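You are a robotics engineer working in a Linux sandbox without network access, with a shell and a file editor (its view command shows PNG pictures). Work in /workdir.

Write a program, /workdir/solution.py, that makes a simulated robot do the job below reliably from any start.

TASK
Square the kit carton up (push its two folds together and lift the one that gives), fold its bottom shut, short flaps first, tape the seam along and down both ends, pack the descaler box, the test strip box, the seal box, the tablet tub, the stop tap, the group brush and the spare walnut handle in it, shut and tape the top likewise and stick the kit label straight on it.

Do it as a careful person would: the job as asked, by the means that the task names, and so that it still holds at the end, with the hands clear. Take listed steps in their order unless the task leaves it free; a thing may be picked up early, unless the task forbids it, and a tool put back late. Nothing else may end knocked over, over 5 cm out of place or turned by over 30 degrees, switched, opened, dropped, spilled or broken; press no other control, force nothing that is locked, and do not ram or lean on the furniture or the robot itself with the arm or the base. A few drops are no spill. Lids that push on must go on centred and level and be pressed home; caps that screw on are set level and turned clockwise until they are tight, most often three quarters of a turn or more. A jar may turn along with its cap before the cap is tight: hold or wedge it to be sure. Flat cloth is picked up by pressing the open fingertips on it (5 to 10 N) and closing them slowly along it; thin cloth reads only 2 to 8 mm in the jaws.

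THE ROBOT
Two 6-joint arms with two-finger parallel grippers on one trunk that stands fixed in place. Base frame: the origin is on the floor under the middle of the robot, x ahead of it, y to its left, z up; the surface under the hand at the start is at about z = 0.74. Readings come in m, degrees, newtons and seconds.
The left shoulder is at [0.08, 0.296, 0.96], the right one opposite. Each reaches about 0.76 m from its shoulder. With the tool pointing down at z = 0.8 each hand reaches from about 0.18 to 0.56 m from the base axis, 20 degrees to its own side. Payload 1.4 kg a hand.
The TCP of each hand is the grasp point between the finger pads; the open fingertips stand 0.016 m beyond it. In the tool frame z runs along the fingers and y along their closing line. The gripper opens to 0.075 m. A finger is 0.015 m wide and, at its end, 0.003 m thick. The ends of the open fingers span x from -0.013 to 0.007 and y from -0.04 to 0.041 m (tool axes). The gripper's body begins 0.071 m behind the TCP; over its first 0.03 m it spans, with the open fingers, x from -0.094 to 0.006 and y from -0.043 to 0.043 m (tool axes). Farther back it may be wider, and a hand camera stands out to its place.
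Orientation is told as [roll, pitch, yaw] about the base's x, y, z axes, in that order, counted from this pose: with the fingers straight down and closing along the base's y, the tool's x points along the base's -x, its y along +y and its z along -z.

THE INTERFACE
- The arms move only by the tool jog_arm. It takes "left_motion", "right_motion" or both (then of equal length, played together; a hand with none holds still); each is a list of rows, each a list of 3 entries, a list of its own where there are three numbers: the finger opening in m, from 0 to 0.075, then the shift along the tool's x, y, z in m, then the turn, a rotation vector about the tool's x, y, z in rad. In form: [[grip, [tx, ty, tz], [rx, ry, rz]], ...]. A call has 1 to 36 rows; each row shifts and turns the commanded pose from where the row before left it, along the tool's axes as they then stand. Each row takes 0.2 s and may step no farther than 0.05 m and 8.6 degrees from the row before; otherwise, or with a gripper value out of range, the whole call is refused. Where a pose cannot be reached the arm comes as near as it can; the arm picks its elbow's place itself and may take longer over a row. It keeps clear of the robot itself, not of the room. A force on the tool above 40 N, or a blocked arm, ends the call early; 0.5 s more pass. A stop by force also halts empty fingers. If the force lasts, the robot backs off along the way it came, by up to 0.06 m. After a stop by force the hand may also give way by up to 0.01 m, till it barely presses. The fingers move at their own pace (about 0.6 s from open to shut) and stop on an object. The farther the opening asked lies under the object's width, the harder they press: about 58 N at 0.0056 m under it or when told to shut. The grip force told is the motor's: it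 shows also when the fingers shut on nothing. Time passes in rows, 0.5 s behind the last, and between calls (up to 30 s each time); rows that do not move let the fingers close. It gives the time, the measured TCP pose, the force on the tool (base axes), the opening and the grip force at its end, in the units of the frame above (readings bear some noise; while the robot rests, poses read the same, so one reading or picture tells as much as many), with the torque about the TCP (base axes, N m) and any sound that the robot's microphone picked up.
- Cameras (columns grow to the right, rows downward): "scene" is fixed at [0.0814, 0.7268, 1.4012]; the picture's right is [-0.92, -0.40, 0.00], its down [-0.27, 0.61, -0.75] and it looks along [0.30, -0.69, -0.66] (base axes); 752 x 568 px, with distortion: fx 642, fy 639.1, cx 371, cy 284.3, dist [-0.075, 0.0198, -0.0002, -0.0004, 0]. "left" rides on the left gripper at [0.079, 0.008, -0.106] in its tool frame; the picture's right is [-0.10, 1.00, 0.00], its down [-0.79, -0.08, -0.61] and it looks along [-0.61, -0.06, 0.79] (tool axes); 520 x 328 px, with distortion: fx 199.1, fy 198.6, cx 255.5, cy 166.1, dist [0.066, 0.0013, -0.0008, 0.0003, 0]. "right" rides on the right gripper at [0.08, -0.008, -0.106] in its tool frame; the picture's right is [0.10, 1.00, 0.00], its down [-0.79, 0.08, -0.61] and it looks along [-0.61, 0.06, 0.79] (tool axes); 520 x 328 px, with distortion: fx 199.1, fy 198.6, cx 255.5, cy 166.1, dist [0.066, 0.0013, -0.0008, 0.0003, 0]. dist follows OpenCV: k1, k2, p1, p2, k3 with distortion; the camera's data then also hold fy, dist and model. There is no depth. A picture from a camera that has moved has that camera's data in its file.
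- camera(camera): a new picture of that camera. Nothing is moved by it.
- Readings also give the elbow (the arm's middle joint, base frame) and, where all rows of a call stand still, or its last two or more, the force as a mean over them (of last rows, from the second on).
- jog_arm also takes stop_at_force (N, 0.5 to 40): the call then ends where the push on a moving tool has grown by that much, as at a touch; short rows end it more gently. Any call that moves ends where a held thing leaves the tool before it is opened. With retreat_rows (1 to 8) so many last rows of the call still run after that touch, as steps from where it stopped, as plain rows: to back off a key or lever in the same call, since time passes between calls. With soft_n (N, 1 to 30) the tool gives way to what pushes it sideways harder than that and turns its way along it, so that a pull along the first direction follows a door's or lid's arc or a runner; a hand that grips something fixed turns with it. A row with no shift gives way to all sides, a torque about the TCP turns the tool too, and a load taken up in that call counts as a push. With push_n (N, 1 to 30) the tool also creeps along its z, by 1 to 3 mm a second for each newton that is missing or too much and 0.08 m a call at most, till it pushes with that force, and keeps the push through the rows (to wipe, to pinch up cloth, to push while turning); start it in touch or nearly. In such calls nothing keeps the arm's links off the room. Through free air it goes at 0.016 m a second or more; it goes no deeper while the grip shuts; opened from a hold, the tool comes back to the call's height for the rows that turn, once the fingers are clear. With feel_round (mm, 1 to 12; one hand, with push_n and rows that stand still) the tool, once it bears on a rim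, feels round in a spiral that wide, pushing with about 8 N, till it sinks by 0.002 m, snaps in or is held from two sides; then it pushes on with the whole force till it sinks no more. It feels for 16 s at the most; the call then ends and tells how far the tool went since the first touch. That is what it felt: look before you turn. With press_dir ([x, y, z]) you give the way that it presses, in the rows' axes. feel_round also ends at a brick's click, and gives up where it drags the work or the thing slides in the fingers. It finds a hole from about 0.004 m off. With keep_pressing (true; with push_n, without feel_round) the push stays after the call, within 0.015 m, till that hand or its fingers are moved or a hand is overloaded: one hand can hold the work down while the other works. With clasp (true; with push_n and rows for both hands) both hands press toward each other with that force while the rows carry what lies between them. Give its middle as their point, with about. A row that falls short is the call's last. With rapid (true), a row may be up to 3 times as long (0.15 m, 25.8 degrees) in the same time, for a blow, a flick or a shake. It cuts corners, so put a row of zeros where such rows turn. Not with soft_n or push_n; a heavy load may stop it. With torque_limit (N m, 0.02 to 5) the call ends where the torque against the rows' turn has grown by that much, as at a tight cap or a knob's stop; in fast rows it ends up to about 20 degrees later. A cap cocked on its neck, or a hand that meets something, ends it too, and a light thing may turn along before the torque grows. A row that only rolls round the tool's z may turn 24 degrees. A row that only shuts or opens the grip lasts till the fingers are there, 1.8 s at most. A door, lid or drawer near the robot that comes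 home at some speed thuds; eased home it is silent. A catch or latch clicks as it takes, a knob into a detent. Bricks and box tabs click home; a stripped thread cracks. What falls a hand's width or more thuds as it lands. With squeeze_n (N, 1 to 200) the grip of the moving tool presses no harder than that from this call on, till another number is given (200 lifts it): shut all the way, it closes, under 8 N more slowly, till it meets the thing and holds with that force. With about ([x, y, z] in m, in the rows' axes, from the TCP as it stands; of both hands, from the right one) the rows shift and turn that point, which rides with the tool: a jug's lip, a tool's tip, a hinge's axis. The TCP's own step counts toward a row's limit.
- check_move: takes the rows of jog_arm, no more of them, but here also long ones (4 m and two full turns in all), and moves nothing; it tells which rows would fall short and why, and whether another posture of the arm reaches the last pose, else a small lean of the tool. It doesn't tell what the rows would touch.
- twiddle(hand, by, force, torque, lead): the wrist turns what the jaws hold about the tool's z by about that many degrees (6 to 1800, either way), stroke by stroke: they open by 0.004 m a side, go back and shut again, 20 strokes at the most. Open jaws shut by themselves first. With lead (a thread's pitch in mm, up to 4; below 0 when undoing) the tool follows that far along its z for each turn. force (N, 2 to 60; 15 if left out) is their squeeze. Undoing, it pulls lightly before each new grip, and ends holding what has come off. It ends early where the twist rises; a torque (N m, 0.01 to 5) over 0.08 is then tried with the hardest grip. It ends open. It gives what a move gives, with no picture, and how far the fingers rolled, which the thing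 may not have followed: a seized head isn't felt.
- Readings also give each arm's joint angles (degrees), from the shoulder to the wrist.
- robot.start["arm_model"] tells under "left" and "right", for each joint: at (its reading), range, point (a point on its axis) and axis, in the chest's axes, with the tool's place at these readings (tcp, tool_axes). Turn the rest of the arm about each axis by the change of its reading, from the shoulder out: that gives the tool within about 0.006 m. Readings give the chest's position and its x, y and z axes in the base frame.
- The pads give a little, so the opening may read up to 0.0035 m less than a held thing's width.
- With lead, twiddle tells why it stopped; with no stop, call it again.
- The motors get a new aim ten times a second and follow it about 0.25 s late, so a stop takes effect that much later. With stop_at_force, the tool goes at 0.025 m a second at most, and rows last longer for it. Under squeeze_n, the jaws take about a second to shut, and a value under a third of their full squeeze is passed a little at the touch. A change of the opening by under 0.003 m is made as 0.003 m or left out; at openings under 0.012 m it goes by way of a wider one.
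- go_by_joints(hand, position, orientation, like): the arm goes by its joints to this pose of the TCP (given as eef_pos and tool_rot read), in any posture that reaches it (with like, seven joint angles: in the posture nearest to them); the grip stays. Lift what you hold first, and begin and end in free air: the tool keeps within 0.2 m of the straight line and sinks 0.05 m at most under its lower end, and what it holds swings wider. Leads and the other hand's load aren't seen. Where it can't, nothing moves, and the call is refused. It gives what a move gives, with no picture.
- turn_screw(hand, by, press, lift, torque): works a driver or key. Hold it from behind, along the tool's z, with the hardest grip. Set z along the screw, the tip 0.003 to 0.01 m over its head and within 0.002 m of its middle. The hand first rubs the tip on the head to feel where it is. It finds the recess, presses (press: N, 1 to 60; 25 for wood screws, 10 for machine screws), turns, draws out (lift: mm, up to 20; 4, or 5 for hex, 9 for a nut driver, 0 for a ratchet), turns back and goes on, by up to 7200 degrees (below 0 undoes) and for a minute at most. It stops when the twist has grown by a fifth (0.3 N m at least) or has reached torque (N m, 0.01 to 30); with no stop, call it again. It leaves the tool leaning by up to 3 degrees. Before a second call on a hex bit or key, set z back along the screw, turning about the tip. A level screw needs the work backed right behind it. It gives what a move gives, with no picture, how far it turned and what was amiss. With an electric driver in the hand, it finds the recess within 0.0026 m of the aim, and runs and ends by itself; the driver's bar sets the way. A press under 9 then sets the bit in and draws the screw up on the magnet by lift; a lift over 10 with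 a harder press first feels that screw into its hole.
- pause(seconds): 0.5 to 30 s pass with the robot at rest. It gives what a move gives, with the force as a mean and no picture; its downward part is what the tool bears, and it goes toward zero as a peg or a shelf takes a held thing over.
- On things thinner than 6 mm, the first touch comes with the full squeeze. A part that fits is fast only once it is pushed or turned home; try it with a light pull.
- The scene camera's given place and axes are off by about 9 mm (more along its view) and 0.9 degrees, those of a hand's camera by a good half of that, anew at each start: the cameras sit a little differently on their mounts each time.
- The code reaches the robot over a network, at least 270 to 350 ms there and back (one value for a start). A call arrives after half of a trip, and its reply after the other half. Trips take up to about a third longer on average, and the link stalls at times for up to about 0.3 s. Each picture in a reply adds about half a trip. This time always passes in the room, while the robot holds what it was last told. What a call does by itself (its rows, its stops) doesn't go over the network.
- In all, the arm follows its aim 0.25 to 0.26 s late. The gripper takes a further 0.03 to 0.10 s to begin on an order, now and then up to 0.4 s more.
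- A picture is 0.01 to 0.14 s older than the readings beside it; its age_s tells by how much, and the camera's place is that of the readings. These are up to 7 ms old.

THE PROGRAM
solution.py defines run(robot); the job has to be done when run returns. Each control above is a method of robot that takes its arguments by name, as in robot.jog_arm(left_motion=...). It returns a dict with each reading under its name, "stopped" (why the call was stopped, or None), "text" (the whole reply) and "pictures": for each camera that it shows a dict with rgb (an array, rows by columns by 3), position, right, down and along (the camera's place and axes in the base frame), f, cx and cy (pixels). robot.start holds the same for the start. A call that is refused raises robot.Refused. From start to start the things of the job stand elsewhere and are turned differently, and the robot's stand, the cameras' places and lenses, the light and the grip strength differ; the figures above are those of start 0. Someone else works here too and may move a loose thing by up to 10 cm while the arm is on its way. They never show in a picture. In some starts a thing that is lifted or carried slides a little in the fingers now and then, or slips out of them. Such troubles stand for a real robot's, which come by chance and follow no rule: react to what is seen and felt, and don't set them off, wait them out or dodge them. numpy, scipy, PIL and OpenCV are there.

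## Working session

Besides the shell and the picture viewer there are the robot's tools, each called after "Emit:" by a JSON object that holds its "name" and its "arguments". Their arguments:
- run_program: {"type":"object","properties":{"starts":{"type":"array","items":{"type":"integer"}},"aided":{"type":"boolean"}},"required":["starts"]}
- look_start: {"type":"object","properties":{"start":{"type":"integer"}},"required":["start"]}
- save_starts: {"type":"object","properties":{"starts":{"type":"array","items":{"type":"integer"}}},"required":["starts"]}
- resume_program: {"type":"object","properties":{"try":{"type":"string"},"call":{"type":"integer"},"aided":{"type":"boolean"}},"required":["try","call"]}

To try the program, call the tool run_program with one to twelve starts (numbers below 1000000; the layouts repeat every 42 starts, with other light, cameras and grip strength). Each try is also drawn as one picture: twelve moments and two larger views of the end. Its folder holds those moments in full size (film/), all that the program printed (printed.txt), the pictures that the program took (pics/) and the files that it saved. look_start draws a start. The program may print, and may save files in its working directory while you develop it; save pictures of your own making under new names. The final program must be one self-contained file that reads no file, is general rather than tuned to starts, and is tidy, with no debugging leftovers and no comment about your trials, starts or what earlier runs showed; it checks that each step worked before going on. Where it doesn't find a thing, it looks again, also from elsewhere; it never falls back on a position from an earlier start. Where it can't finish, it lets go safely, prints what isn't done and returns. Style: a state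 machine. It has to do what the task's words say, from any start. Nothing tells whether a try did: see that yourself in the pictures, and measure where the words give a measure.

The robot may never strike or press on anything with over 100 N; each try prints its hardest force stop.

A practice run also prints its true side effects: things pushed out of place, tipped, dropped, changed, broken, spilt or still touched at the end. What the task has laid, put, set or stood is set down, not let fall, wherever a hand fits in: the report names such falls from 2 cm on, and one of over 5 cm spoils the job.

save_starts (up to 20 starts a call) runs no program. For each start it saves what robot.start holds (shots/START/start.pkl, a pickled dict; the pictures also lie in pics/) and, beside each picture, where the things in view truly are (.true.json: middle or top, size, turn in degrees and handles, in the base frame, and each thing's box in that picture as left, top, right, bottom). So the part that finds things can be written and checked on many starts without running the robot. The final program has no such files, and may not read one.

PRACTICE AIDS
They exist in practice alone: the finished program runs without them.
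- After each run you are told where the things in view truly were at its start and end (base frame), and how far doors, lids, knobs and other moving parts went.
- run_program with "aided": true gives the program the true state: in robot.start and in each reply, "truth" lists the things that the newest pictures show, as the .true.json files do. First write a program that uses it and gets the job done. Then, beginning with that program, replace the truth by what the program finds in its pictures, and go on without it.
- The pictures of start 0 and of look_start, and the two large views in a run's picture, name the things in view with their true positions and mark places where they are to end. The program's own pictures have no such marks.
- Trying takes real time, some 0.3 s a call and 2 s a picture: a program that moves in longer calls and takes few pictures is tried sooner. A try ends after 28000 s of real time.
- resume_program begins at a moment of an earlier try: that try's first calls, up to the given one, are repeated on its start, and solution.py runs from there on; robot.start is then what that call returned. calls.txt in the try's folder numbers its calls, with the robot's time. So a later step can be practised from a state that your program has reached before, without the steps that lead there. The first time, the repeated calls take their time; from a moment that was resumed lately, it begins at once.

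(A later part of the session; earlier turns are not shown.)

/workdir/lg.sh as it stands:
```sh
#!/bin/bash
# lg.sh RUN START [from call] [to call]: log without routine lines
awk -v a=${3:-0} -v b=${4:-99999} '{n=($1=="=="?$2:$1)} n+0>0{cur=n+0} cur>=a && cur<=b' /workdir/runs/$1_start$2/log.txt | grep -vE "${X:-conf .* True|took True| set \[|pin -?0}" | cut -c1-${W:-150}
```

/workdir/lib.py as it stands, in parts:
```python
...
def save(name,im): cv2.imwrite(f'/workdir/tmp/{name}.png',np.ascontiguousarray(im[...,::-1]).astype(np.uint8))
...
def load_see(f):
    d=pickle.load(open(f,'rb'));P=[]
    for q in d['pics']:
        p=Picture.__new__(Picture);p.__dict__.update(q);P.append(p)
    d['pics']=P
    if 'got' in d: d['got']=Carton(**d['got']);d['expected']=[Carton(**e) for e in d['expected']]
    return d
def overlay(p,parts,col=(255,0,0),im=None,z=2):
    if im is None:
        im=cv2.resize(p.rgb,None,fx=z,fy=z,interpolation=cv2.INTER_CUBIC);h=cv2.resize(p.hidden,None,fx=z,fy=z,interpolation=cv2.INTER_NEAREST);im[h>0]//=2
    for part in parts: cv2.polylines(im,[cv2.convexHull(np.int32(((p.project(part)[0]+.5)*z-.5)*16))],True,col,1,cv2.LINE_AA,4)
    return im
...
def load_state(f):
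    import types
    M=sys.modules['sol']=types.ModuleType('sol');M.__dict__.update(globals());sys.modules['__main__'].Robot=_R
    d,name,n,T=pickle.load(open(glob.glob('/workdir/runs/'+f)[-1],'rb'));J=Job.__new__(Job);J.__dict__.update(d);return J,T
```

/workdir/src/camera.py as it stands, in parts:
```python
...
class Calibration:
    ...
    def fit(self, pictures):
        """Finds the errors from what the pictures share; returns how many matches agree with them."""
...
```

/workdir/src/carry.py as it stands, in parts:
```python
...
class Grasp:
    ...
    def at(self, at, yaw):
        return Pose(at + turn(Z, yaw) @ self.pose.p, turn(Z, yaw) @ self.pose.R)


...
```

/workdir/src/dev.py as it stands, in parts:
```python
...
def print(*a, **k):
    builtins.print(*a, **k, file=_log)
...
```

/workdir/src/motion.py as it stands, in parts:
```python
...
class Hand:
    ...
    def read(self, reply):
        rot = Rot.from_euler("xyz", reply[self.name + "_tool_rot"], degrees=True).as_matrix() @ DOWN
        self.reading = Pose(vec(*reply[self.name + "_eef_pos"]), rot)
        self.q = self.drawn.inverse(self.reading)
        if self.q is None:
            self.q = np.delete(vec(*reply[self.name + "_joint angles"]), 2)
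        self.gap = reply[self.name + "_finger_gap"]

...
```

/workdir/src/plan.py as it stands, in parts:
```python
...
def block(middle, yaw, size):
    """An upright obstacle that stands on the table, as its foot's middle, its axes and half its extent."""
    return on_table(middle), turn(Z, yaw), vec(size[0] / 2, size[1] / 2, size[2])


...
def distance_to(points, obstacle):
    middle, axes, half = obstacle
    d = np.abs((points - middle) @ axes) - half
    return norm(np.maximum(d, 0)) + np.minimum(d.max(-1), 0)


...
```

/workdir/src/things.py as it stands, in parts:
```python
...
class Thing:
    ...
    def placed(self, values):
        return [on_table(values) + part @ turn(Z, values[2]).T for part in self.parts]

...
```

```bash
cd /workdir && W=200 X=zzz ./lg.sh 083 0 1195 | grep -v '^!!' | head -40; echo; W=200 X=zzz ./lg.sh 083 1 1040 | grep -v '^!!' | head -30; echo;  W=200 X=zzz ./lg.sh 083 9 970 | grep -v '^!!' | head -30
```

```text
1205 2157s slide  y-86 t90 th=89 bt=90 ft=90 lt=90 rt=90 
1211 SEE q0.91 n3 472 -13 y-85 s90 f90/90 err [-2  3  1] max 5 y-86 t90 th=89 bt=90 ft=90 lt=90 rt=90 
== 1211 2163s face_carton
== 1211 2163s take_label
1216 spot label True q0.90 -6,0,-0
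1225 peel_label [0.554, -0.25, 0.903] -102.0 [0.858, 0.948] y-86 t90 th=89 bt=90 ft=90 lt= -0 0 -1
== 1225 2190s stick_label
1235 lay_label [0.439, -0.011, 0.845] 2.0 [0.844, 0.846] y-86 t90 th=89 bt=90 ft=90 lt= -2 -1 1
1236 wiped [0.435, 0.021, 0.845] -3.0 [0.844, 0.845] y-91 t90 th=89 bt=90 ft=90 lt= -1 -2 1
1237 wiped [0.431, 0.102, 0.845] -8.0 [0.844, 0.845] y-96 t90 th=89 bt=90 ft=90 lt= -2 0 -2
1238 wiped [0.44, 0.196, 0.845] -16.0 [0.844, 0.845] y-105 t90 th=89 bt=90 ft=90 lt -0 0 1
1239 wiped [0.44, 0.209, 0.845] -17.0 [0.844, 0.845] y-105 t90 th=89 bt=90 ft=90 lt -2 -0 -1
1240 wiped [0.44, 0.209, 0.845] -17.0 [0.844, 0.845] y-105 t90 th=89 bt=90 ft=90 lt -0 1 1
== 1240 2245s check_label
1252 SEE q0.54 n6 472 -13 y-85 s90 f90/90 err [ -9 -86   1] max 207 y-105 t90 th=89 bt=90 ft=90 lt=90 rt=90 
Trouble in check_label: the carton does not look as it should
== 1252 2259s recover
1266 SEE q0.55 n6 472 -13 y-85 s90 f90/90 err [ -9 -86   1] max 207 y-105 t90 th=89 bt=90 ft=90 lt=90 rt=90 
Trouble in recover: the carton does not look as it should
to do ['square the carton', 'pack the items', 'stick the label straight on', 'put the tape gun back']

1043 1872s slide  y-81 t90 th=89 bt=90 ft=90 lt=90 rt=90 
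1049 SEE q0.92 n3 483 -14 y-81 s90 f90/90 err [-1  0  1] max 3 y-81 t90 th=89 bt=90 ft=90 lt=90 rt=90 
== 1049 1878s face_carton
== 1049 1878s take_label
1054 spot label False q0.92 -7,-1,-1
1073 peel_label [0.681, -0.22, 0.815] -67.0 [0.814, 0.816] y-86 t90 th=89 bt=90 ft=90 lt= 2 0 -0
== 1073 1926s stick_label
1083 lay_label [0.681, -0.22, 0.815] -67.0 [0.814, 0.816] y-86 t90 th=89 bt=90 ft=90 lt= -1 -1 -1
1084 wiped [0.681, -0.22, 0.815] -67.0 [0.814, 0.816] y-90 t90 th=89 bt=90 ft=90 lt= -2 -3 -1
1085 wiped [0.681, -0.22, 0.815] -67.0 [0.814, 0.816] y-91 t90 th=89 bt=90 ft=90 lt= -0 -2 0
1086 wiped [0.681, -0.22, 0.815] -67.0 [0.814, 0.816] y-104 t90 th=89 bt=90 ft=90 lt 2 1 3
1087 wiped [0.681, -0.22, 0.815] -67.0 [0.814, 0.816] y-107 t90 th=89 bt=90 ft=90 lt -4 -1 -3
1088 wiped [0.681, -0.22, 0.815] -67.0 [0.814, 0.816] y-109 t90 th=89 bt=90 ft=90 lt 2 1 -1
== 1088 1983s check_label
1100 SEE q0.73 n6 483 -14 y-81 s90 f90/90 err [  1 -68   1] max 187 y-109 t90 th=89 bt=90 ft=90 lt=90 rt=90 
Trouble in check_label: the carton does not look as it should
== 1100 1996s recover
1114 SEE q0.74 n6 483 -14 y-81 s90 f90/90 err [  1 -68   1] max 187 y-109 t90 th=89 bt=90 ft=90 lt=90 rt=90 
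Trouble in recover: the carton does not look as it should
== 1114 2012s recover
1128 SEE q0.75 n6 483 -14 y-81 s90 f90/90 err [  1 -68   1] max 187 y-109 t90 th=89 bt=90 ft=90 lt=90 rt=90 
Trouble in recover: the carton does not look as it should
== 1128 2027s recover
1142 SEE q0.74 n6 483 -14 y-81 s90 f90/90 err [  1 -68   1] max 187 y-109 t90 th=89 bt=90 ft=90 lt=90 rt=90 
Trouble in recover: the carton does not look as it should
to do ['square the carton', 'pack the items', 'stick the label straight on', 'put the tape gun back']

973 1696s slide  y-90 t90 th=89 bb=90 bt=90 ft=90 lt=90 rt=90 
979 SEE q0.91 n3 520 -52 y-90 s90 f90/90 err [-2 -4  1] max 6 y-90 t90 th=89 bt=90 ft=90 lt=90 rt=90 
== 979 1702s face_carton
== 979 1702s take_label
984 spot label True q0.80 -4,-4,-1
993 peel_label [0.618, -0.263, 0.912] -120.0 [0.876, 0.948] y-90 t90 th=89 bt=90 ft=90 lt= -3 1 1
== 993 1730s stick_label
1006 lay_label [0.473, -0.05, 0.845] 0.0 [0.844, 0.846] y-90 t90 th=89 bt=90 ft=90 lt= -4 2 -3
1007 wiped [0.479, 0.057, 0.845] -11.0 [0.844, 0.846] y-101 t90 th=89 bt=90 ft=90 lt -3 1 -2
1008 wiped [0.489, 0.158, 0.845] -15.0 [0.844, 0.846] y-106 t90 th=89 bt=90 ft=90 lt -2 2 -2
1009 wiped [0.489, 0.16, 0.845] -16.0 [0.844, 0.846] y-106 t90 th=89 bt=90 ft=90 lt -3 2 -2
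1010 wiped [0.489, 0.162, 0.845] -16.0 [0.844, 0.846] y-106 t90 th=89 bt=90 ft=90 lt -2 2 -2
1011 wiped [0.489, 0.162, 0.845] -16.0 [0.844, 0.846] y-106 t90 th=89 bt=90 ft=90 lt -3 2 -1
== 1011 1790s check_label
1023 SEE q0.45 n6 520 -52 y-90 s90 f90/90 err [-15 -80   1] max 203 y-106 t90 th=89 bt=90 ft=90 lt=90 rt=90 
Trouble in check_label: the carton does not look as it should
== 1023 1802s recover
1037 SEE q0.44 n6 520 -52 y-90 s90 f90/90 err [-15 -80   1] max 203 y-106 t90 th=89 bt=90 ft=90 lt=90 rt=90 
Trouble in recover: the carton does not look as it should
== 1037 1818s recover
1051 SEE q0.42 n6 520 -52 y-90 s90 f90/90 err [-15 -80   1] max 203 y-106 t90 th=89 bt=90 ft=90 lt=90 rt=90 
Trouble in recover: the carton does not look as it should
to do ['square the carton', 'pack the items', 'stick the label straight on', 'put the tape gun back']
```

```bash
cd /workdir; cat tr.py; cat tr2.py
```

```text
--
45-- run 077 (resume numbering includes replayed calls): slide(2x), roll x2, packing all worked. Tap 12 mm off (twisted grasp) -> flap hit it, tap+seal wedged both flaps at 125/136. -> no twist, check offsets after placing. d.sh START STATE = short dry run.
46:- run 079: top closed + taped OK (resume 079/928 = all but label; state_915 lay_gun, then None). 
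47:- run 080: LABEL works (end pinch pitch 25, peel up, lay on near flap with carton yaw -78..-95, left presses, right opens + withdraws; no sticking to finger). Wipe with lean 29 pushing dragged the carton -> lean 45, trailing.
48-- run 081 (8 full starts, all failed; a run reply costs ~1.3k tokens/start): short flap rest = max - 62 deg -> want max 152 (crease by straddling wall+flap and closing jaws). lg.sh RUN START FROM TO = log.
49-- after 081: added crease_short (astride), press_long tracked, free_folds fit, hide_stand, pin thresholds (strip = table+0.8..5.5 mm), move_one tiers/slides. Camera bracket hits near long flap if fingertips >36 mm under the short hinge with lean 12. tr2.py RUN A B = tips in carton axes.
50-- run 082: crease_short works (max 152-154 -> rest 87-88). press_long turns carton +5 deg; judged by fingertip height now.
"""tr.py RUN A B [l|r]: tips, offsets and forces of calls A..B"""
exec(open('/workdir/lib.py').read())
run=glob.glob('/workdir/runs/'+sys.argv[1])[0];a,b=int(sys.argv[2]),int(sys.argv[3]);hs=sys.argv[4] if len(sys.argv)>4 else 'lr'
for r in recs(run):
    if a<=r['n']<=b:
        T={t['name']:t for t in r.get('truth',[])};s=str(r['n'])
        for h in HANDS:
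            if h[0] in hs:
                L=r['state'][h];tip=L[0]+0.016*L[1][:,2];atip=L[2]+0.016*L[3][:,2]
                s+=f" {h[0]} {(tip*1000).round().astype(int)} off{((tip-atip)*1000).round().astype(int)} F{np.round(r[h+'_contact_force']).astype(int)} g{r[h+'_finger_gap']*1000:.0f}"
        s+=' '+' '.join(f"{n.split()[2][0]}{np.round(np.array(T[n]['centre'])*1000).astype(int)}" for n in T if n.endswith(' wall') or n=='kit carton ')[:60]
        s+=' '+str([T[n]['now'] if 'back' not in n else 180-T[n]['now'] for n in T if n.endswith(' wall')][:1])+' '+str(r.get('heard') or '')
        print(' '.join(s.split()))
"""tr2.py RUN A B SEE: tips in the axes of the carton seen in see_SEE"""
exec(open('/workdir/lib.py').read())
run=glob.glob('/workdir/runs/'+sys.argv[1])[0];a,b=int(sys.argv[2]),int(sys.argv[3])
c=load_see(max((f for f in glob.glob(run+'/see_*.pkl') if int(f.split('_')[-1][:-4])<=a),key=lambda f:int(f.split('_')[-1][:-4])))['got'];A=np.array([c.along,c.across,Z]);o=c.middle+SHORT_HINGE*Z
I=lambda v:','.join(f'{x*1000:.0f}' for x in v)
for r in recs(run):
    if a<=r['n']<=b:
        T={t['name']:t for t in r.get('truth',[])};s=str(r['n'])
        for h in HANDS:
            if h[0] in (sys.argv[4] if len(sys.argv)>4 else 'lr'):
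                L=r['state'][h];tip=L[0]+0.016*L[1][:,2];atip=L[2]+0.016*L[3][:,2]
                s+=f" {h[0]} {I(A@(tip-o))} off {I(A@(tip-atip))} g{r[h+'_finger_gap']*1000:.0f}"
        E=cerr(c,T)
        if len(E): s+=' C '+I(-A@E.mean(0)/1000)
        for n in sorted(T):
            if 'flap' in n and abs(T[n]['now'])>=3 and not 89<T[n]['now']<91: s+=' '+"".join(w[0] for w in n.split()[2:4])+f"{T[n]['now']:.0f}"
        print(s,r.get('heard') or '')
```

```bash
cd /workdir && ls runs/083_start1 | grep -vE "^(see|state|conf|in_|spot|tape)" ; python3 tr.py 083_start1 1050 1074 r | cut -c1-120; W=200 X=zzz ./lg.sh 083 1 1049 1073; python3 - <<'E'
exec(open('/workdir/lib.py').read())
J,T=load_state('083_start1/state_1073*');print(J.label.at,J.label.yaw,T['kit label'],[ (n,T[n]['centre'],T[n]['yaw']) for n in T if 'feeder' in n or 'dispenser' in n])
E
```

```text
calls.txt
end_1030.png
end_613.png
film
film.png
log.txt
pics
printed.txt
rec.pkl
solution.py
stroke.txt
1050 r [ 329 -159 1003] off[ 1 -1 -2] F[1 1 1] g75 b[399 -29 792] r[ 503 -134 792] l[465 107 792] [89.0]
1051 r [ 578 -341 905] off[ 0 -4 0] F[-5 0 -2] g75 r[ 503 -134 792] b[399 -29 792] l[465 107 792] [89.0]
1052 r [ 578 -341 907] off[ 0 -5 2] F[-3 0 0] g75 r[ 503 -134 792] b[399 -29 792] l[465 107 792] [89.0]
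1053 r [ 578 -341 907] off[ 0 -5 2] F[-3 0 0] g75 r[ 503 -134 792] b[399 -29 792] l[465 107 792] [89.0]
1054 r [ 578 -341 907] off[ 0 -5 2] F[-3 0 0] g75 r[ 503 -134 792] b[399 -29 792] l[465 107 792] [89.0]
1055 r [ 578 -341 907] off[ 0 -5 2] F[-2 1 0] g75 r[ 503 -134 792] l[465 107 792] b[399 -29 792] [89.0]
1056 r [ 578 -341 907] off[ 0 -5 2] F[-3 1 -1] g75 r[ 503 -134 792] l[465 107 792] b[399 -29 792] [89.0]
1057 r [ 578 -341 907] off[ 0 -5 2] F[-3 1 -1] g75 r[ 503 -134 792] l[465 107 792] b[399 -29 792] [89.0]
1058 r [ 578 -341 907] off[ 0 -5 2] F[-2 1 0] g75 r[ 503 -134 792] b[399 -29 792] l[465 107 792] [89.0]
1059 r [ 578 -341 907] off[ 0 -5 2] F[-2 0 -1] g75 r[ 503 -134 792] b[399 -29 792] l[465 107 792] [89.0]
1060 r [ 578 -341 907] off[ 0 -5 2] F[-2 0 -1] g75 r[ 503 -134 792] b[399 -29 792] l[465 107 792] [89.0]
1061 r [ 578 -342 907] off[ 1 -5 2] F[2 1 1] g75 l[465 107 792] r[ 503 -134 792] b[399 -29 792] [89.0]
1062 r [ 578 -341 907] off[ 1 -5 2] F[-1 0 -1] g75 l[465 107 792] r[ 503 -134 792] b[399 -29 792] [89.0]
1063 r [ 578 -341 907] off[ 1 -5 2] F[-1 0 -1] g75 l[465 107 792] r[ 503 -134 792] b[399 -29 792] [89.0]
1064 r [ 578 -341 907] off[ 1 -5 2] F[-1 0 0] g75 b[399 -29 792] r[ 503 -134 792] l[465 107 792] [89.0]
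1065 r [ 578 -341 907] off[ 1 -5 2] F[-1 0 -1] g75 b[399 -29 792] r[ 503 -134 792] l[465 107 792] [89.0]
1066 r [ 578 -341 907] off[ 1 -5 2] F[-1 0 -1] g75 b[399 -29 792] r[ 503 -134 792] l[465 107 792] [89.0]
1067 r [ 578 -341 907] off[ 1 -5 2] F[-2 0 -1] g75 r[ 503 -134 792] b[399 -29 792] l[465 107 792] [89.0]
1068 r [646 180 876] off[-3 -2 11] F[-5 -5 0] g30 l[464 107 792] b[398 -29 792] r[ 503 -134 792] [89.0]
1069 r [656 182 868] off[-2 2 53] F[1 4 4] g29 l[465 107 792] b[399 -29 792] r[ 503 -134 792] [89.0]
1070 r [679 176 863] off[-14 5 48] F[1 4 3] g30 l[486 104 792] b[408 -25 792] r[ 503 -139 792] [89.0]
1071 r [679 175 865] off[-13 4 50] F[1 4 4] g0 l[486 104 792] b[408 -25 792] r[ 503 -139 792] [89.0]
1072 r [704 147 902] off[-17 -16 2] F[ 4 3 -1] g0 l[486 104 792] b[408 -25 792] r[ 503 -139 792] [89.0]
1073 r [641 177 933] off[-3 -6 -7] F[-3 -3 -1] g0 l[486 104 792] b[408 -25 792] r[ 503 -139 792] [89.0]
1074 r [443 -43 974] off[-1 0 -2] F[ 2 1 -1] g0 b[408 -25 792] r[ 503 -139 792] l[486 104 792] [89.0]
1049 SEE q0.92 n3 483 -14 y-81 s90 f90/90 err [-1  0  1] max 3 y-81 t90 th=89 bt=90 ft=90 lt=90 rt=90 
== 1049 1878s face_carton
== 1049 1878s take_label
1054 spot label False q0.92 -7,-1,-1
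!! reach 1067 right 18 19 -50.0 [0.634 0.186 0.87 ] None
!! reach 1068 right 0 2 -50.0 [0.639 0.185 0.845] None
!! reach 1069 right 0 4 -50.0 [0.652 0.181 0.82 ] None
!! reach 1070 right 0 1 -50.0 [0.678 0.175 0.82 ] None
!! reach 1071 right 0 19 -50.0 [0.679 0.174 0.825] None
!! reach 1072 right 0 6 -50.0 [0.694 0.17  0.912] None
1073 peel_label [0.681, -0.22, 0.815] -67.0 [0.814, 0.816] y-86 t90 th=89 bt=90 ft=90 lt= 2 0 -0
== 1073 1926s stick_label
[0.734 0.16  0.74 ] -104.49999999999999 {'name': 'kit label', 'centre': [0.681, -0.22, 0.815], 'size': [0.076, 0.114, 0.0], 'yaw': -67.0, 'tilt': 0, 'foot_top_z': [0.814, 0.816]} [('label feeder', [0.705, -0.21, 0.777], -67.0)]
```

```bash
cd /workdir && sed -n 60,100p lib.py; cat runs/08[13]_start*/log.txt | grep -E " spot | conf " | awk '{k=$2" "$3" "$4; if($4=="True"||$4=="False"){k=$2" "$3" "$4;q=$5;e=$6}else{k=$2" "$4" "$5;q=$6;e=$7}; print k,q,e}' | grep -E "gun|label" | sort | awk '{printf "%s; ",$0}' | cut -c1-3500
```

```text
    for t,col in zip(J.items+[J.label,J.gun,J.leaflet],[(0,130,0),(255,120,0),(220,220,0),(0,80,255),(255,0,0),(0,0,0),(130,50,30),(180,180,180),(60,120,200),(220,220,220)]):
        if t.at is not None: cv2.fillPoly(im,[hull(t.block())],col)
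    return im
def load_see(f):
    d=pickle.load(open(f,'rb'));P=[]
    for q in d['pics']:
        p=Picture.__new__(Picture);p.__dict__.update(q);P.append(p)
    d['pics']=P
    if 'got' in d: d['got']=Carton(**d['got']);d['expected']=[Carton(**e) for e in d['expected']]
    return d
def overlay(p,parts,col=(255,0,0),im=None,z=2):
    if im is None:
        im=cv2.resize(p.rgb,None,fx=z,fy=z,interpolation=cv2.INTER_CUBIC);h=cv2.resize(p.hidden,None,fx=z,fy=z,interpolation=cv2.INTER_NEAREST);im[h>0]//=2
    for part in parts: cv2.polylines(im,[cv2.convexHull(np.int32(((p.project(part)[0]+.5)*z-.5)*16))],True,col,1,cv2.LINE_AA,4)
    return im
def cerr(c,T):
    W=np.array([p[0] for p in c.panels()[::3]]);E=[]
    for n in ('kit carton','kit carton left wall','kit carton right wall','kit carton back wall'):
        if n in T: d=W-T[n]['centre'];E.append(d[norm(d).argmin()]*1000)
    return np.array(E)
def load_state(f):
    import types
    M=sys.modules['sol']=types.ModuleType('sol');M.__dict__.update(globals());sys.modules['__main__'].Robot=_R
    d,name,n,T=pickle.load(open(glob.glob('/workdir/runs/'+f)[-1],'rb'));J=Job.__new__(Job);J.__dict__.update(d);return J,T
conf gun False q0.40 -35,-14,5; conf gun False q0.62 -16,-3,-1; conf gun False q0.70 -11,-7,1; conf gun False q0.72 -2,-2,1; conf gun False q0.75 -2,0,-1; conf gun False q0.75 1,0,2; conf gun False q0.76 1,1,1; conf gun False q0.78 -9,-3,1; conf gun False q0.78 0,4,1; conf gun False q0.79 3,1,2; conf gun False q0.80 -4,3,-0; conf gun False q0.81 -3,1,1; conf gun False q0.81 -5,3,-1; conf gun False q0.82 -1,7,0; conf gun False q0.82 -2,3,0; conf gun False q0.82 -6,1,0; conf gun False q0.83 -2,3,-1; conf gun False q0.83 -2,3,0; conf gun False q0.84 2,4,1; conf gun True q0.59 -1,2,2; conf gun True q0.59 -1,3,2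; conf gun True q0.60 2,1,1; conf gun True q0.61 -2,1,1; conf gun True q0.61 -2,1,2; conf gun True q0.61 -2,1,2; conf gun True q0.65 -1,1,1; conf gun True q0.65 -3,1,1; conf gun True q0.70 -11,1,0; conf gun True q0.70 1,0,1; conf gun True q0.71 -13,0,-0; conf gun True q0.71 -3,0,0; conf gun True q0.82 -6,-5,-0; conf gun True q0.83 1,3,0; conf gun True q0.84 -6,-5,-1; conf gun True q0.84 -7,-4,-1; conf gun True q0.84 0,3,0; conf gun True q0.85 -1,1,-0; conf gun True q0.85 -1,1,-0; conf gun True q0.85 -1,1,-0; conf gun True q0.85 -1,1,-0; conf gun True q0.85 -1,1,-0; conf gun True q0.85 -6,-4,-0; conf gun True q0.85 -6,-4,-1; conf gun True q0.85 -6,-4,-1; conf gun True q0.85 -6,-5,-1; conf gun True q0.85 -7,-4,-1; conf gun True q0.85 -7,-4,-1; conf gun True q0.85 -7,-4,-1; conf gun True q0.86 -1,1,-0; conf gun True q0.86 -1,1,-0; conf gun True q0.86 -1,1,-0; conf gun True q0.86 -1,1,-0; conf gun True q0.86 -1,1,-0; conf gun True q0.86 -1,1,-0; conf gun True q0.86 -1,1,-0; conf gun True q0.86 -1,1,-0; conf gun True q0.86 -1,1,-0; conf gun True q0.86 -1,1,-0; conf gun True q0.86 -1,1,0; conf gun True q0.86 -1,2,-0; conf gun True q0.86 -6,-4,-1; conf gun True q0.86 -7,-4,-1; conf gun True q0.86 -7,-4,-2; conf gun True q0.87 -0,2,-0; conf gun True q0.87 -1,1,-0; conf gun True q0.88 -1,1,-0; conf gun True q0.88 -2,2,-0; spot gun True q0.47 0,4,1; spot gun True q0.53 3,-2,-3; spot gun True q0.53 4,-4,-1; spot gun True q0.55 2,-4,-1; spot gun True q0.61 -1,4,0; spot gun True q0.61 -1,4,0; spot gun True q0.61 -1,4,0; spot gun True q0.62 -0,4,-0; spot gun True q0.62 -0,4,0; spot gun True q0.62 -0,5,1; spot gun True q0.62 -1,3,0; spot gun True q0.62 -1,3,0; spot gun True q0.62 -1,4,-0; spot gun True q0.62 -1,4,-0; spot gun True q0.62 -1,4,0; spot gun True q0.62 -1,5,0; spot gun True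 q0.62 -1,5,0; spot gun True q0.62 -2,3,-1; spot gun True q0.62 0,4,0; spot gun True q0.63 -1,6,2; spot gun True q0.63 0,5,-0; spot gun True q0.64 -0,3,-0; spot gun True q0.64 0,5,2; spot gun True q0.67 -2,1,-0; spot gun True q0.67 -2,1,0; spot gun True q0.67 -2,1,0; spot gun True q0.67 -2,1,0; spot gun True q0.67 -2,1,0; spot gun True q0.67 -2,1,1; spot gun True q0.67 -3,1,-0; spot gun True q0.68 -2,1,-0; spot gun True q0.68 -2,1,1; spot gun True q0.68 -2,1,1; spot gun True q0.68 -3,1,-0; spot gun True q0.68 -3,1,0; spot gun True q0.68 -3,1,0; spot gun True q0.68 -3,1,0; spot gun True q0.68 -3,1,1; spot gun True q0.68 -3,1,1; spot gun True q0.68 -3,1,1; spot gun True q0.69 -2,1,0; spot gun True q0.69 -3,1,0; spot gun True q0.69 -3,1,0; spot gun True q0.74 -2,3,0; spot gun True q0.75 -2,2,1; spot gun True q0.76 -1,3,1; spot gun True q0.76 -1,4,1; spot gun True q0.76 -2,2,1; spot gun True q0.76 -3,2,2; spot gun True q0.76 -3,2,2; spot gun True q0.78 0,4,1; spot gun True q0.78 0,5,1; spot label False q0.92 -7,-1,-1; spot label True q0.80 -4,-4,-1; spot label True q0.90 -
```

```bash
cd /workdir && python3 - <<'E'
exec(open('/workdir/lib.py').read())
J,T=load_state('083_start1/state_1049*');d=load_see('/workdir/runs/083_start1/spot_1054.pkl')
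print(J.label.at,J.label.yaw,J.leaflet.at,J.leaflet.yaw,T['leaflet'])
print(J.label.fit(d['pics'],(*J.label.at[:2],J.label.yaw)))
print(distance_to(J.label.at,J.leaflet.block()),J.edges)
save('a',np.hstack([overlay(p,J.label.placed((*J.label.at[:2],J.label.yaw)),z=1)[:328] for p in d['pics']]))
E
W=170 X=zzz ./lg.sh 083 3 1000 1260 | grep -v "^!!" | head -60
```

```text
[ 0.674 -0.221  0.74 ] -67.83333333333333 [0.842 0.134 0.74 ] -88.66666666666667 {'name': 'leaflet', 'centre': [0.849, 0.145, 0.873], 'size': [0.42, 0.193, 0.265], 'yaw': -89.0, 'tilt': 0, 'foot_top_z': [0.74, 1.005]}
(array([  0.676,  -0.224, -67.833]), np.float64(0.8559320825010708), 0.600932030244463)
0.15894055783558914 (array([ 0.23 , -0.705]), array([0.91 , 0.585]))
1000 pressed -42 23 6 g0 | 42 -22 4 g0 |  th=89 bt=90 ft=90 lt=90 rb=90 rt=90 
1002 1791s press_long  y-36 t90 th=89 bt=46 ft=48 lt=88 rb=90 rt=88 
1008 SEE q0.90 n3 469 -39 y-36 s90 f47/47 err [-1  1  1] max 4 y-36 t90 th=89 bt=46 ft=48 lt=88 rb=90 rt=88 
== 1008 1798s take_gun
1012 conf tape gun True q0.82 -6,-5,-0
1017 took True r z[ 0.1  0.  -1. ] tw0 gap22
== 1017 1817s tape_seam
== 1092 1925s lay_gun
1098 1941s let go | r [ 0.428 -0.652  0.771] off[ 4 -2  7] 1d g22  y-40 t90 th=89 bt=53 ft=46 lt=88 rt=88 
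1100 set [ 0.4  -0.67] -16,-3,-1 
== 1100 1944s check_tape
1106 SEE q0.93 n3 304 95 y-41 s90 f90/90 err [-4  2  1] max 7 y-40 t90 th=89 bt=53 ft=46 lt=88 rb=90 rt=88 
1112 tape False ['.......................', 'TTTT', 'TTTT'] y-40 t90 th=89 bt=57 ft=46 lt=88 rb=90 rt=88 
== 1112 1964s take_gun
1116 conf tape gun False q0.62 -16,-3,-1
1120 spot tape gun True q0.62 -2,3,-1
1120 took False r z[ 0.1  0.  -1. ] tw0 gap75
== 1120 1983s take_gun
1123 conf tape gun False q0.83 -2,3,-1
1127 spot tape gun True q0.62 -1,4,-0
1134 took True r z[ 0.1  0.  -1. ] tw0 gap22
== 1134 2010s tape_seam
== 1208 2107s lay_gun
1216 2127s let go | r [ 0.474 -0.636  0.784] off[35  6 20] 11d g22  y-40 t90 th=89 bt=53 ft=53 lt=88 rt=88 
1218 set [ 0.42 -0.66] -35,-14,5 
== 1218 2130s check_tape
1224 SEE q0.94 n3 304 87 y-39 s90 f90/90 err [-6  1  1] max 7 y-40 t90 th=89 bt=53 ft=53 lt=88 rt=88 
1230 tape False ['T.TTTTTT...............', 'TTTT', 'TTTT'] y-39 t90 th=89 bt=58 ft=75 lt=89 rt=89 
== 1230 2152s take_gun
1234 conf tape gun False q0.40 -35,-14,5
1238 spot tape gun True q0.47 0,4,1
1238 took False r z[ 0.1  0.  -1. ] tw0 gap75
== 1238 2170s take_gun
1241 conf tape gun True q0.86 -6,-4,-1
1253 spot tape gun True q0.62 -0,4,0
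1253 took False r z[ 0.1  0.  -1. ] tw0 gap75
== 1253 2194s take_gun
1256 conf tape gun True q0.86 -7,-4,-2
```

```bash
cd /workdir && cat tmp/ts.py; cat tmp/gd.py; sed -n 286,320p src/things.py; ls runs/083_start2/state_* runs/083_start3/state_* runs/083_start6/state_* | sed 's#runs/083_##' | tr '\n' ' '; cat dry.py
```

```text
exec(open('/workdir/lib.py').read())
J,T=load_state(sys.argv[1]);J.robot=None
wall, grasp = SEAM_END + ROLLER_RADIUS, gun_grasp(J.gun)
places = ((-wall - 0.04, -0.04, 106), (-wall, 0.012, 104), (wall - 0.02, 0.012, 34), (wall, -TAIL, 32), (wall + 0.02, -TAIL, 62),(wall+.03,.06,60))
J.right.held=balls_of(J.gun,grasp)
print('R: start edge mid down cut away | L: hover hold side pinch push')
for x,y,yaw in eval(sys.argv[2]):
    c=replace(J.carton.moved(x,y,yaw),skew=90.)
    R=[J.ease({J.right:[gun_pose(c,grasp,vec(a,0,u),p)]},['carton']) for a,u,p in places]
    L=[J.ease({J.left:[p]},['carton']) for p in (seam_hold(c,0.085),seam_hold(c),side_hold(c),long_pinch(c,1,29,-0.02),long_push(J.left,c,20)+0.02*(Z+c.across))]
    print(x,y,yaw,(np.array(R)*1000).round().astype(int),(np.array(L)*1000).round().astype(int))
exec(open('/workdir/lib.py').read())
G=grasp_of(tools()[0],0,6).pose
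for s,ns in eval(sys.argv[1]):
    R={r['n']:r for r in recs('runs/'+s)};print(s)
    for n in ns:
        r=R[n];T={t['name']:t for t in r.get('truth',[])};g=T.get('blue tape gun')
        if not g or not g.get('handles'): continue
        p,Rm=r['state']['right'][:2];loc=lambda x:(G.p+G.R@Rm.T@(vec(*x)-p))*1000
        h,c=loc(g['handles'][0]),loc(g['centre']);d=c-h
        print('  ',n,'handle',h.round().astype(int),'centre',c.round().astype(int),'droop %.1f swing %.1f'%(np.degrees(np.arcsin(-d[2]/norm(d))),bearing(d)-10.7),'g',round(r['right_finger_gap']*1000,1),round(r['right_gripper_force']))
        return self.at + BOARD * Z + WIDTH / 2 * (cos(self.skew) * self.along + sin(self.skew) * Z)

    @property
    def top(self):
        return self.middle + (LONG_HINGE + BOARD / 2) * Z

    @property
    def values(self):
        return vec(*self.at[:2], self.yaw, self.skew, *self.folds[::2])

    def changed(self, values):
        return replace(self, at=on_table(values), yaw=values[2], skew=float(np.clip(values[3], 1, 135)),
                       folds=(min(values[4], 90.0), self.folds[1], min(values[5], 90.0), self.folds[3]))

    def moved(self, x, y, yaw):
        return replace(self, at=on_table((x, y)), yaw=yaw)

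    def towards(self, other, share):
        return self.changed(self.values + share * (other.values - self.values))

    def panels(self):
        """Walls and flaps, each as its middle, its axes and half its extent."""
        u, middle = self.along, self.middle
        axis, normal = (Z, self.across) if self.standing else (-self.across, Z)
        e = cos(self.skew) * u + sin(self.skew) * normal
        panels = []
        for way, length, offset, hinge, fold in zip((u, e, -u, -e), (LENGTH, WIDTH) * 2,
                                                    (-WIDTH * e, LENGTH * u, WIDTH * e, -LENGTH * u),
                                                    (LONG_HINGE, SHORT_HINGE) * 2, self.folds):
            inward = np.cross(axis, way)
            wall = middle + offset / 2 - BOARD / 2 * inward
            panels.append((wall, np.column_stack([way, axis, inward]), vec(length / 2, hinge, BOARD / 2)))
            for end, angle in ((axis, fold), (-axis, 90.0 * self.shut)):
                flap = cos(angle) * end + sin(angle) * inward
                panels.append((wall + hinge * end + FLAP / 2 * flap, np.column_stack([way, flap, np.cross(way, flap)]),
start2/state_0_survey.pkl start2/state_101_clear.pkl start2/state_211_place_flat.pkl start2/state_226_place_flat.pkl start2/state_232_loosen.pkl start2/state_257_square.pkl start2/state_275_stand_up.pkl start2/state_289_fold_short_flaps.pkl start2/state_312_crease_short_flaps.pkl start2/state_332_bend_long_flaps.pkl start2/state_370_press_long_flaps.pkl start2/state_399_take_gun.pkl start2/state_413_tape_seam.pkl start2/state_476_recover.pkl start2/state_493_tape_seam.pkl start3/state_0_survey.pkl start3/state_1008_take_gun.pkl start3/state_1017_tape_seam.pkl start3/state_101_clear.pkl start3/state_1092_lay_gun.pkl start3/state_1100_check_tape.pkl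 start3/state_1112_take_gun.pkl start3/state_1120_take_gun.pkl start3/state_1134_tape_seam.pkl start3/state_1208_lay_gun.pkl start3/state_1218_check_tape.pkl start3/state_1230_take_gun.pkl start3/state_1238_take_gun.pkl start3/state_1253_take_gun.pkl start3/state_1268_take_gun.pkl start3/state_1283_take_gun.pkl start3/state_1298_take_gun.pkl start3/state_1313_take_gun.pkl start3/state_1328_take_gun.pkl start3/state_1343_take_gun.pkl start3/state_1358_take_gun.pkl start3/state_1373_take_gun.pkl start3/state_1388_take_gun.pkl start3/state_1403_take_gun.pkl start3/state_266_place_flat.pkl start3/state_283_place_flat.pkl start3/state_299_place_flat.pkl start3/state_305_loosen.pkl start3/state_329_square.pkl start3/state_347_stand_up.pkl start3/state_360_fold_short_flaps.pkl start3/state_382_crease_short_flaps.pkl start3/state_402_bend_long_flaps.pkl start3/state_441_press_long_flaps.pkl start3/state_467_take_gun.pkl start3/state_482_tape_seam.pkl start3/state_548_lay_gun.pkl start3/state_555_check_tape.pkl start3/state_567_take_gun.pkl start3/state_582_tape_seam.pkl start3/state_646_lay_gun.pkl start3/state_653_check_tape.pkl start3/state_665_turn_over.pkl start3/state_679_turn_over.pkl start3/state_692_turn_over.pkl start3/state_705_pack.pkl start3/state_705_turn_over.pkl start3/state_730_pack.pkl start3/state_749_pack.pkl start3/state_766_pack.pkl start3/state_790_pack.pkl start3/state_806_pack.pkl start3/state_831_pack.pkl start3/state_853_pack.pkl start3/state_879_pack.pkl start3/state_900_fold_short_flaps.pkl start3/state_900_pack.pkl start3/state_924_crease_short_flaps.pkl start3/state_945_bend_long_flaps.pkl start3/state_982_press_long_flaps.pkl start6/state_0_survey.pkl start6/state_101_clear.pkl start6/state_254_place_flat.pkl start6/state_269_place_flat.pkl start6/state_275_loosen.pkl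 start6/state_300_square.pkl start6/state_318_stand_up.pkl start6/state_331_fold_short_flaps.pkl start6/state_351_crease_short_flaps.pkl start6/state_371_bend_long_flaps.pkl start6/state_410_press_long_flaps.pkl start6/state_438_take_gun.pkl start6/state_453_tape_seam.pkl start6/state_480_recover.pkl start6/state_498_tape_seam.pkl """dry.py START [v]: runs solution.py against a stub robot that moves as told and sees what it expects"""
import sys,pickle,os,json,numpy as np
from lay import things
s=int(sys.argv[1]);st=pickle.load(open(f'shots/{s}/start.pkl','rb'));T=things(s)
src=open('solution.py').read();os.makedirs(f'tmp/dry_start{s}',exist_ok=True);os.chdir(f'tmp/dry_start{s}')
import types;M=types.ModuleType('solx');sys.modules['solx']=M;S=M.__dict__;exec(src,S);Rot=S['Rot'];DOWN=S['DOWN'];on_table=S['on_table'];vec=S['vec']
class Stub:
    Refused=RuntimeError
    def __init__(s): s.start=s.st=dict(st,stopped=None,truth=list(T.values()));s.n=0;s.rows=0;s.pics=0
    def jog_arm(s,**k):
        st=s.st=dict(s.st);s.n+=1;s.rows+=max(len(k.get(h+'_motion',[])) for h in S['HANDS'])
        for h in S['HANDS']:
            p=np.array(st[h+'_eef_pos']);R=Rot.from_euler('xyz',st[h+'_tool_rot'],degrees=True).as_matrix()@DOWN
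            for g,t,r in k.get(h+'_motion',[]): p=p+R@t;R=R@Rot.from_rotvec(r).as_matrix();st[h+'_finger_gap']=max(g,W[0])
            st[h+'_eef_pos']=p;st[h+'_tool_rot']=Rot.from_matrix(R@DOWN).as_euler('xyz',degrees=True)
        return st
    def pause(s,**k): return s.st
    def camera(s,camera): s.pics+=1;return s.st
W=[0.003]
def find(t,*a):
    t.agreement=1;W[0]=t.width
    if t.at is None:
        g=T.get(S['TN'].get(t.name,t.name));nx=edge()
        if g: t.at,t.yaw=on_table(g.get('handles',[g['centre']])[0]),g['yaw']
        else: t.at,t.yaw={'tape gun':(on_table((nx+.12,min(T['kit carton']['centre'][1]-.43,-.42))),0),'leaflet':(on_table((nx+.6,.06)),-90)}.get(t.name,(on_table((nx+.1,.47)),0))
    return True
edge=lambda:{1:.23,2:.23,6:.28,8:.135,14:.23,16:.145}.get(s,min(T['kit label']['centre'][0]-.41,.28))
def fitted(c,p,**k): S['LASTFIT'][:]=[[],1];W[0]=0.003;return c,1.0
S['Thing'].find=find;S['Thing'].confirm=find;S['Carton'].fitted=fitted
S['flat_carton']=lambda *a:(S['Carton'](on_table(T['kit carton']['centre']),T['kit carton']['yaw']),1)
def cal(j): j.edges=(vec(edge(),-.75),vec(edge()+.68,.54));j.park(j.left,j.right);return [0,0,0]
S['Watcher'].calibrate=cal;S['Watcher'].picture=lambda j,h=None:(setattr(r,'pics',r.pics+1),types.SimpleNamespace())[1];S['DRY']=True
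if os.path.exists('/workdir/dry_more.py'): exec(open('/workdir/dry_more.py').read())
r=Stub();S['run'](r);S['_log'].flush()
L=open('log.txt').read().split('\n');print(s,r.n,'calls',r.rows,'rows',r.pics,'pics');print('\n'.join(l[:200] for l in L if len(sys.argv)>2 or '!!' in l or 'Error' in l or 'File' in l or 'Trouble' in l))
```

```bash
cd /workdir && awk '$1>=1017 && $1<=1092' runs/083_start3/stroke.txt | cut -c1-110 | awk 'NR%2==1 || NR<14'; W=200 X=zzz ./lg.sh 083 3 1017 1092 | grep '!!' | head -8 | cut -c1-170
```

```text
1021 [-158 -55] a106 H0 V0 at -156 2 -60 true -157 -16 -62 g22 C 1 0 -1 
1022 [-158 -55] a106 H0 V0 at -158 1 -53 true -159 -16 -56 g22 C 1 0 -1 
1023 [-138 -55] a106 H0 V0 at -137 -0 -57 true -139 -16 -60 g22 C 1 0 -1 
1024 [-134 -55] a106 H3 V0 at -136 -2 -53 true -137 -18 -56 g22 C 1 0 -1 
1026 [-134 -55] a106 H7 V0 at -136 -2 -54 true -136 -17 -57 g22 C 1 0 -1 
1027 [-136 -49] a106 H7 V0 at -136 -0 -52 true -136 -17 -56 g22 C 1 0 -1 rip
1028 [-136 -43] a106 H7 V0 at -135 0 -45 true -136 -17 -50 g22 C 1 0 -1 snap, rip
1029 [-136 -37] a106 H7 V0 at -136 1 -36 true -136 -13 -41 g22 C 1 0 -1 
1030 [-136 -31] a106 H7 V0 at -135 1 -32 true -138 -15 -37 g22 C 1 0 -1 rip
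1031 [-136 -25] a106 H7 V0 at -135 1 -25 true -138 -15 -30 g22 C 1 0 -1 
1032 [-136 -18] a106 H5 V0 at -134 2 -20 true -135 -15 -23 g22 C 1 0 -1 
1033 [-136 -12] a106 H3 V0 at -134 1 -12 true -136 -15 -15 g22 C 1 0 -1 
1034 [-136 -6] a106 H2 V0 at -134 1 -4 true -136 -15 -8 g22 C 1 0 -1 
1036 [-136 6] a106 H2 V0 at -128 0 10 true -130 -15 5 g22 C 1 0 -1 
1039 [-116 8] a102 H1 V1 at -121 -4 13 true -126 -21 9 g22 C 1 0 -1 
1041 [-116 8] a102 H1 V1 at -118 -2 15 true -122 -18 11 g22 C 1 0 -1 
1043 [-116 8] a100 H2 V8 at -131 11 -6 true -138 -5 -13 g22 C 1 0 -1 
1045 [-96 8] a94 H2 V10 at -125 18 -45 true -139 6 -55 g22 C 1 0 -1 snap, rip
1049 [-61 -54] a81 H2 V7 at -65 7 -85 true -77 -9 -94 g22 C 52 -2 -1 
1051 [-27 -58] a70 H2 V7 at -59 16 -80 true -77 3 -88 g22 C 67 -2 -1 
1053 [8 -62] a60 H2 V7 at -43 26 -71 true -66 12 -78 g22 C 85 -2 -1 
1055 [43 -62] a49 H2 V7 at -19 35 -61 true -43 20 -69 g22 C 95 -4 -1 
1057 [78 -30] a38 H2 V7 at 24 41 -10 true -10 17 -2 g23 C 102 -6 -1 rip
1059 [101 2] a34 H2 V7 at 115 -11 4 true 91 -26 10 g23 C 102 -6 -1 
1062 [107 4] a32 H2 V1 at 127 -21 13 true 114 -40 12 g22 C 102 -6 -1 
1064 [114 4] a32 H2 V1 at 119 -6 13 true 109 -26 12 g22 C 102 -6 -1 
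1066 [122 4] a32 H2 V1 at 122 -1 13 true 110 -21 12 g22 C 102 -6 -1 
1068 [129 4] a32 H2 V1 at 128 3 12 true 116 -18 10 g22 C 102 -6 -1 
1070 [137 4] a32 H2 V1 at 136 1 12 true 123 -18 10 g22 C 102 -6 -1 
1072 [144 4] a32 H2 V1 at 147 -1 12 true 136 -21 9 g22 C 102 -6 -1 
1074 [152 4] a32 H2 V1 at 152 -0 13 true 142 -22 9 g22 C 102 -6 -1 
1076 [145 -15] a32 H0 V1 at 138 -2 9 true 126 -19 10 g22 C 102 -6 -1 
1078 [116 -15] a32 H-7 V1 at 70 16 5 true 53 -4 9 g22 C 102 -6 -1 
1080 [70 -31] a32 H-7 V2 at 3 23 -15 true -20 9 -8 g22 C 102 -6 -1 
1082 [70 -46] a32 H-7 V2 at -4 8 -19 true -26 2 -10 g22 C 102 -6 -1 
1084 [70 -54] a41 H-6 V0 at -12 -5 -30 true -37 -10 -21 g22 C 102 -6 -1 
1086 [75 -54] a56 H-6 V0 at -16 -12 -43 true -40 -18 -40 g22 C 102 -6 -1 
1088 [81 -54] a70 H-6 V0 at -13 -11 -55 true -36 -20 -55 g22 C 102 -6 -1 
```

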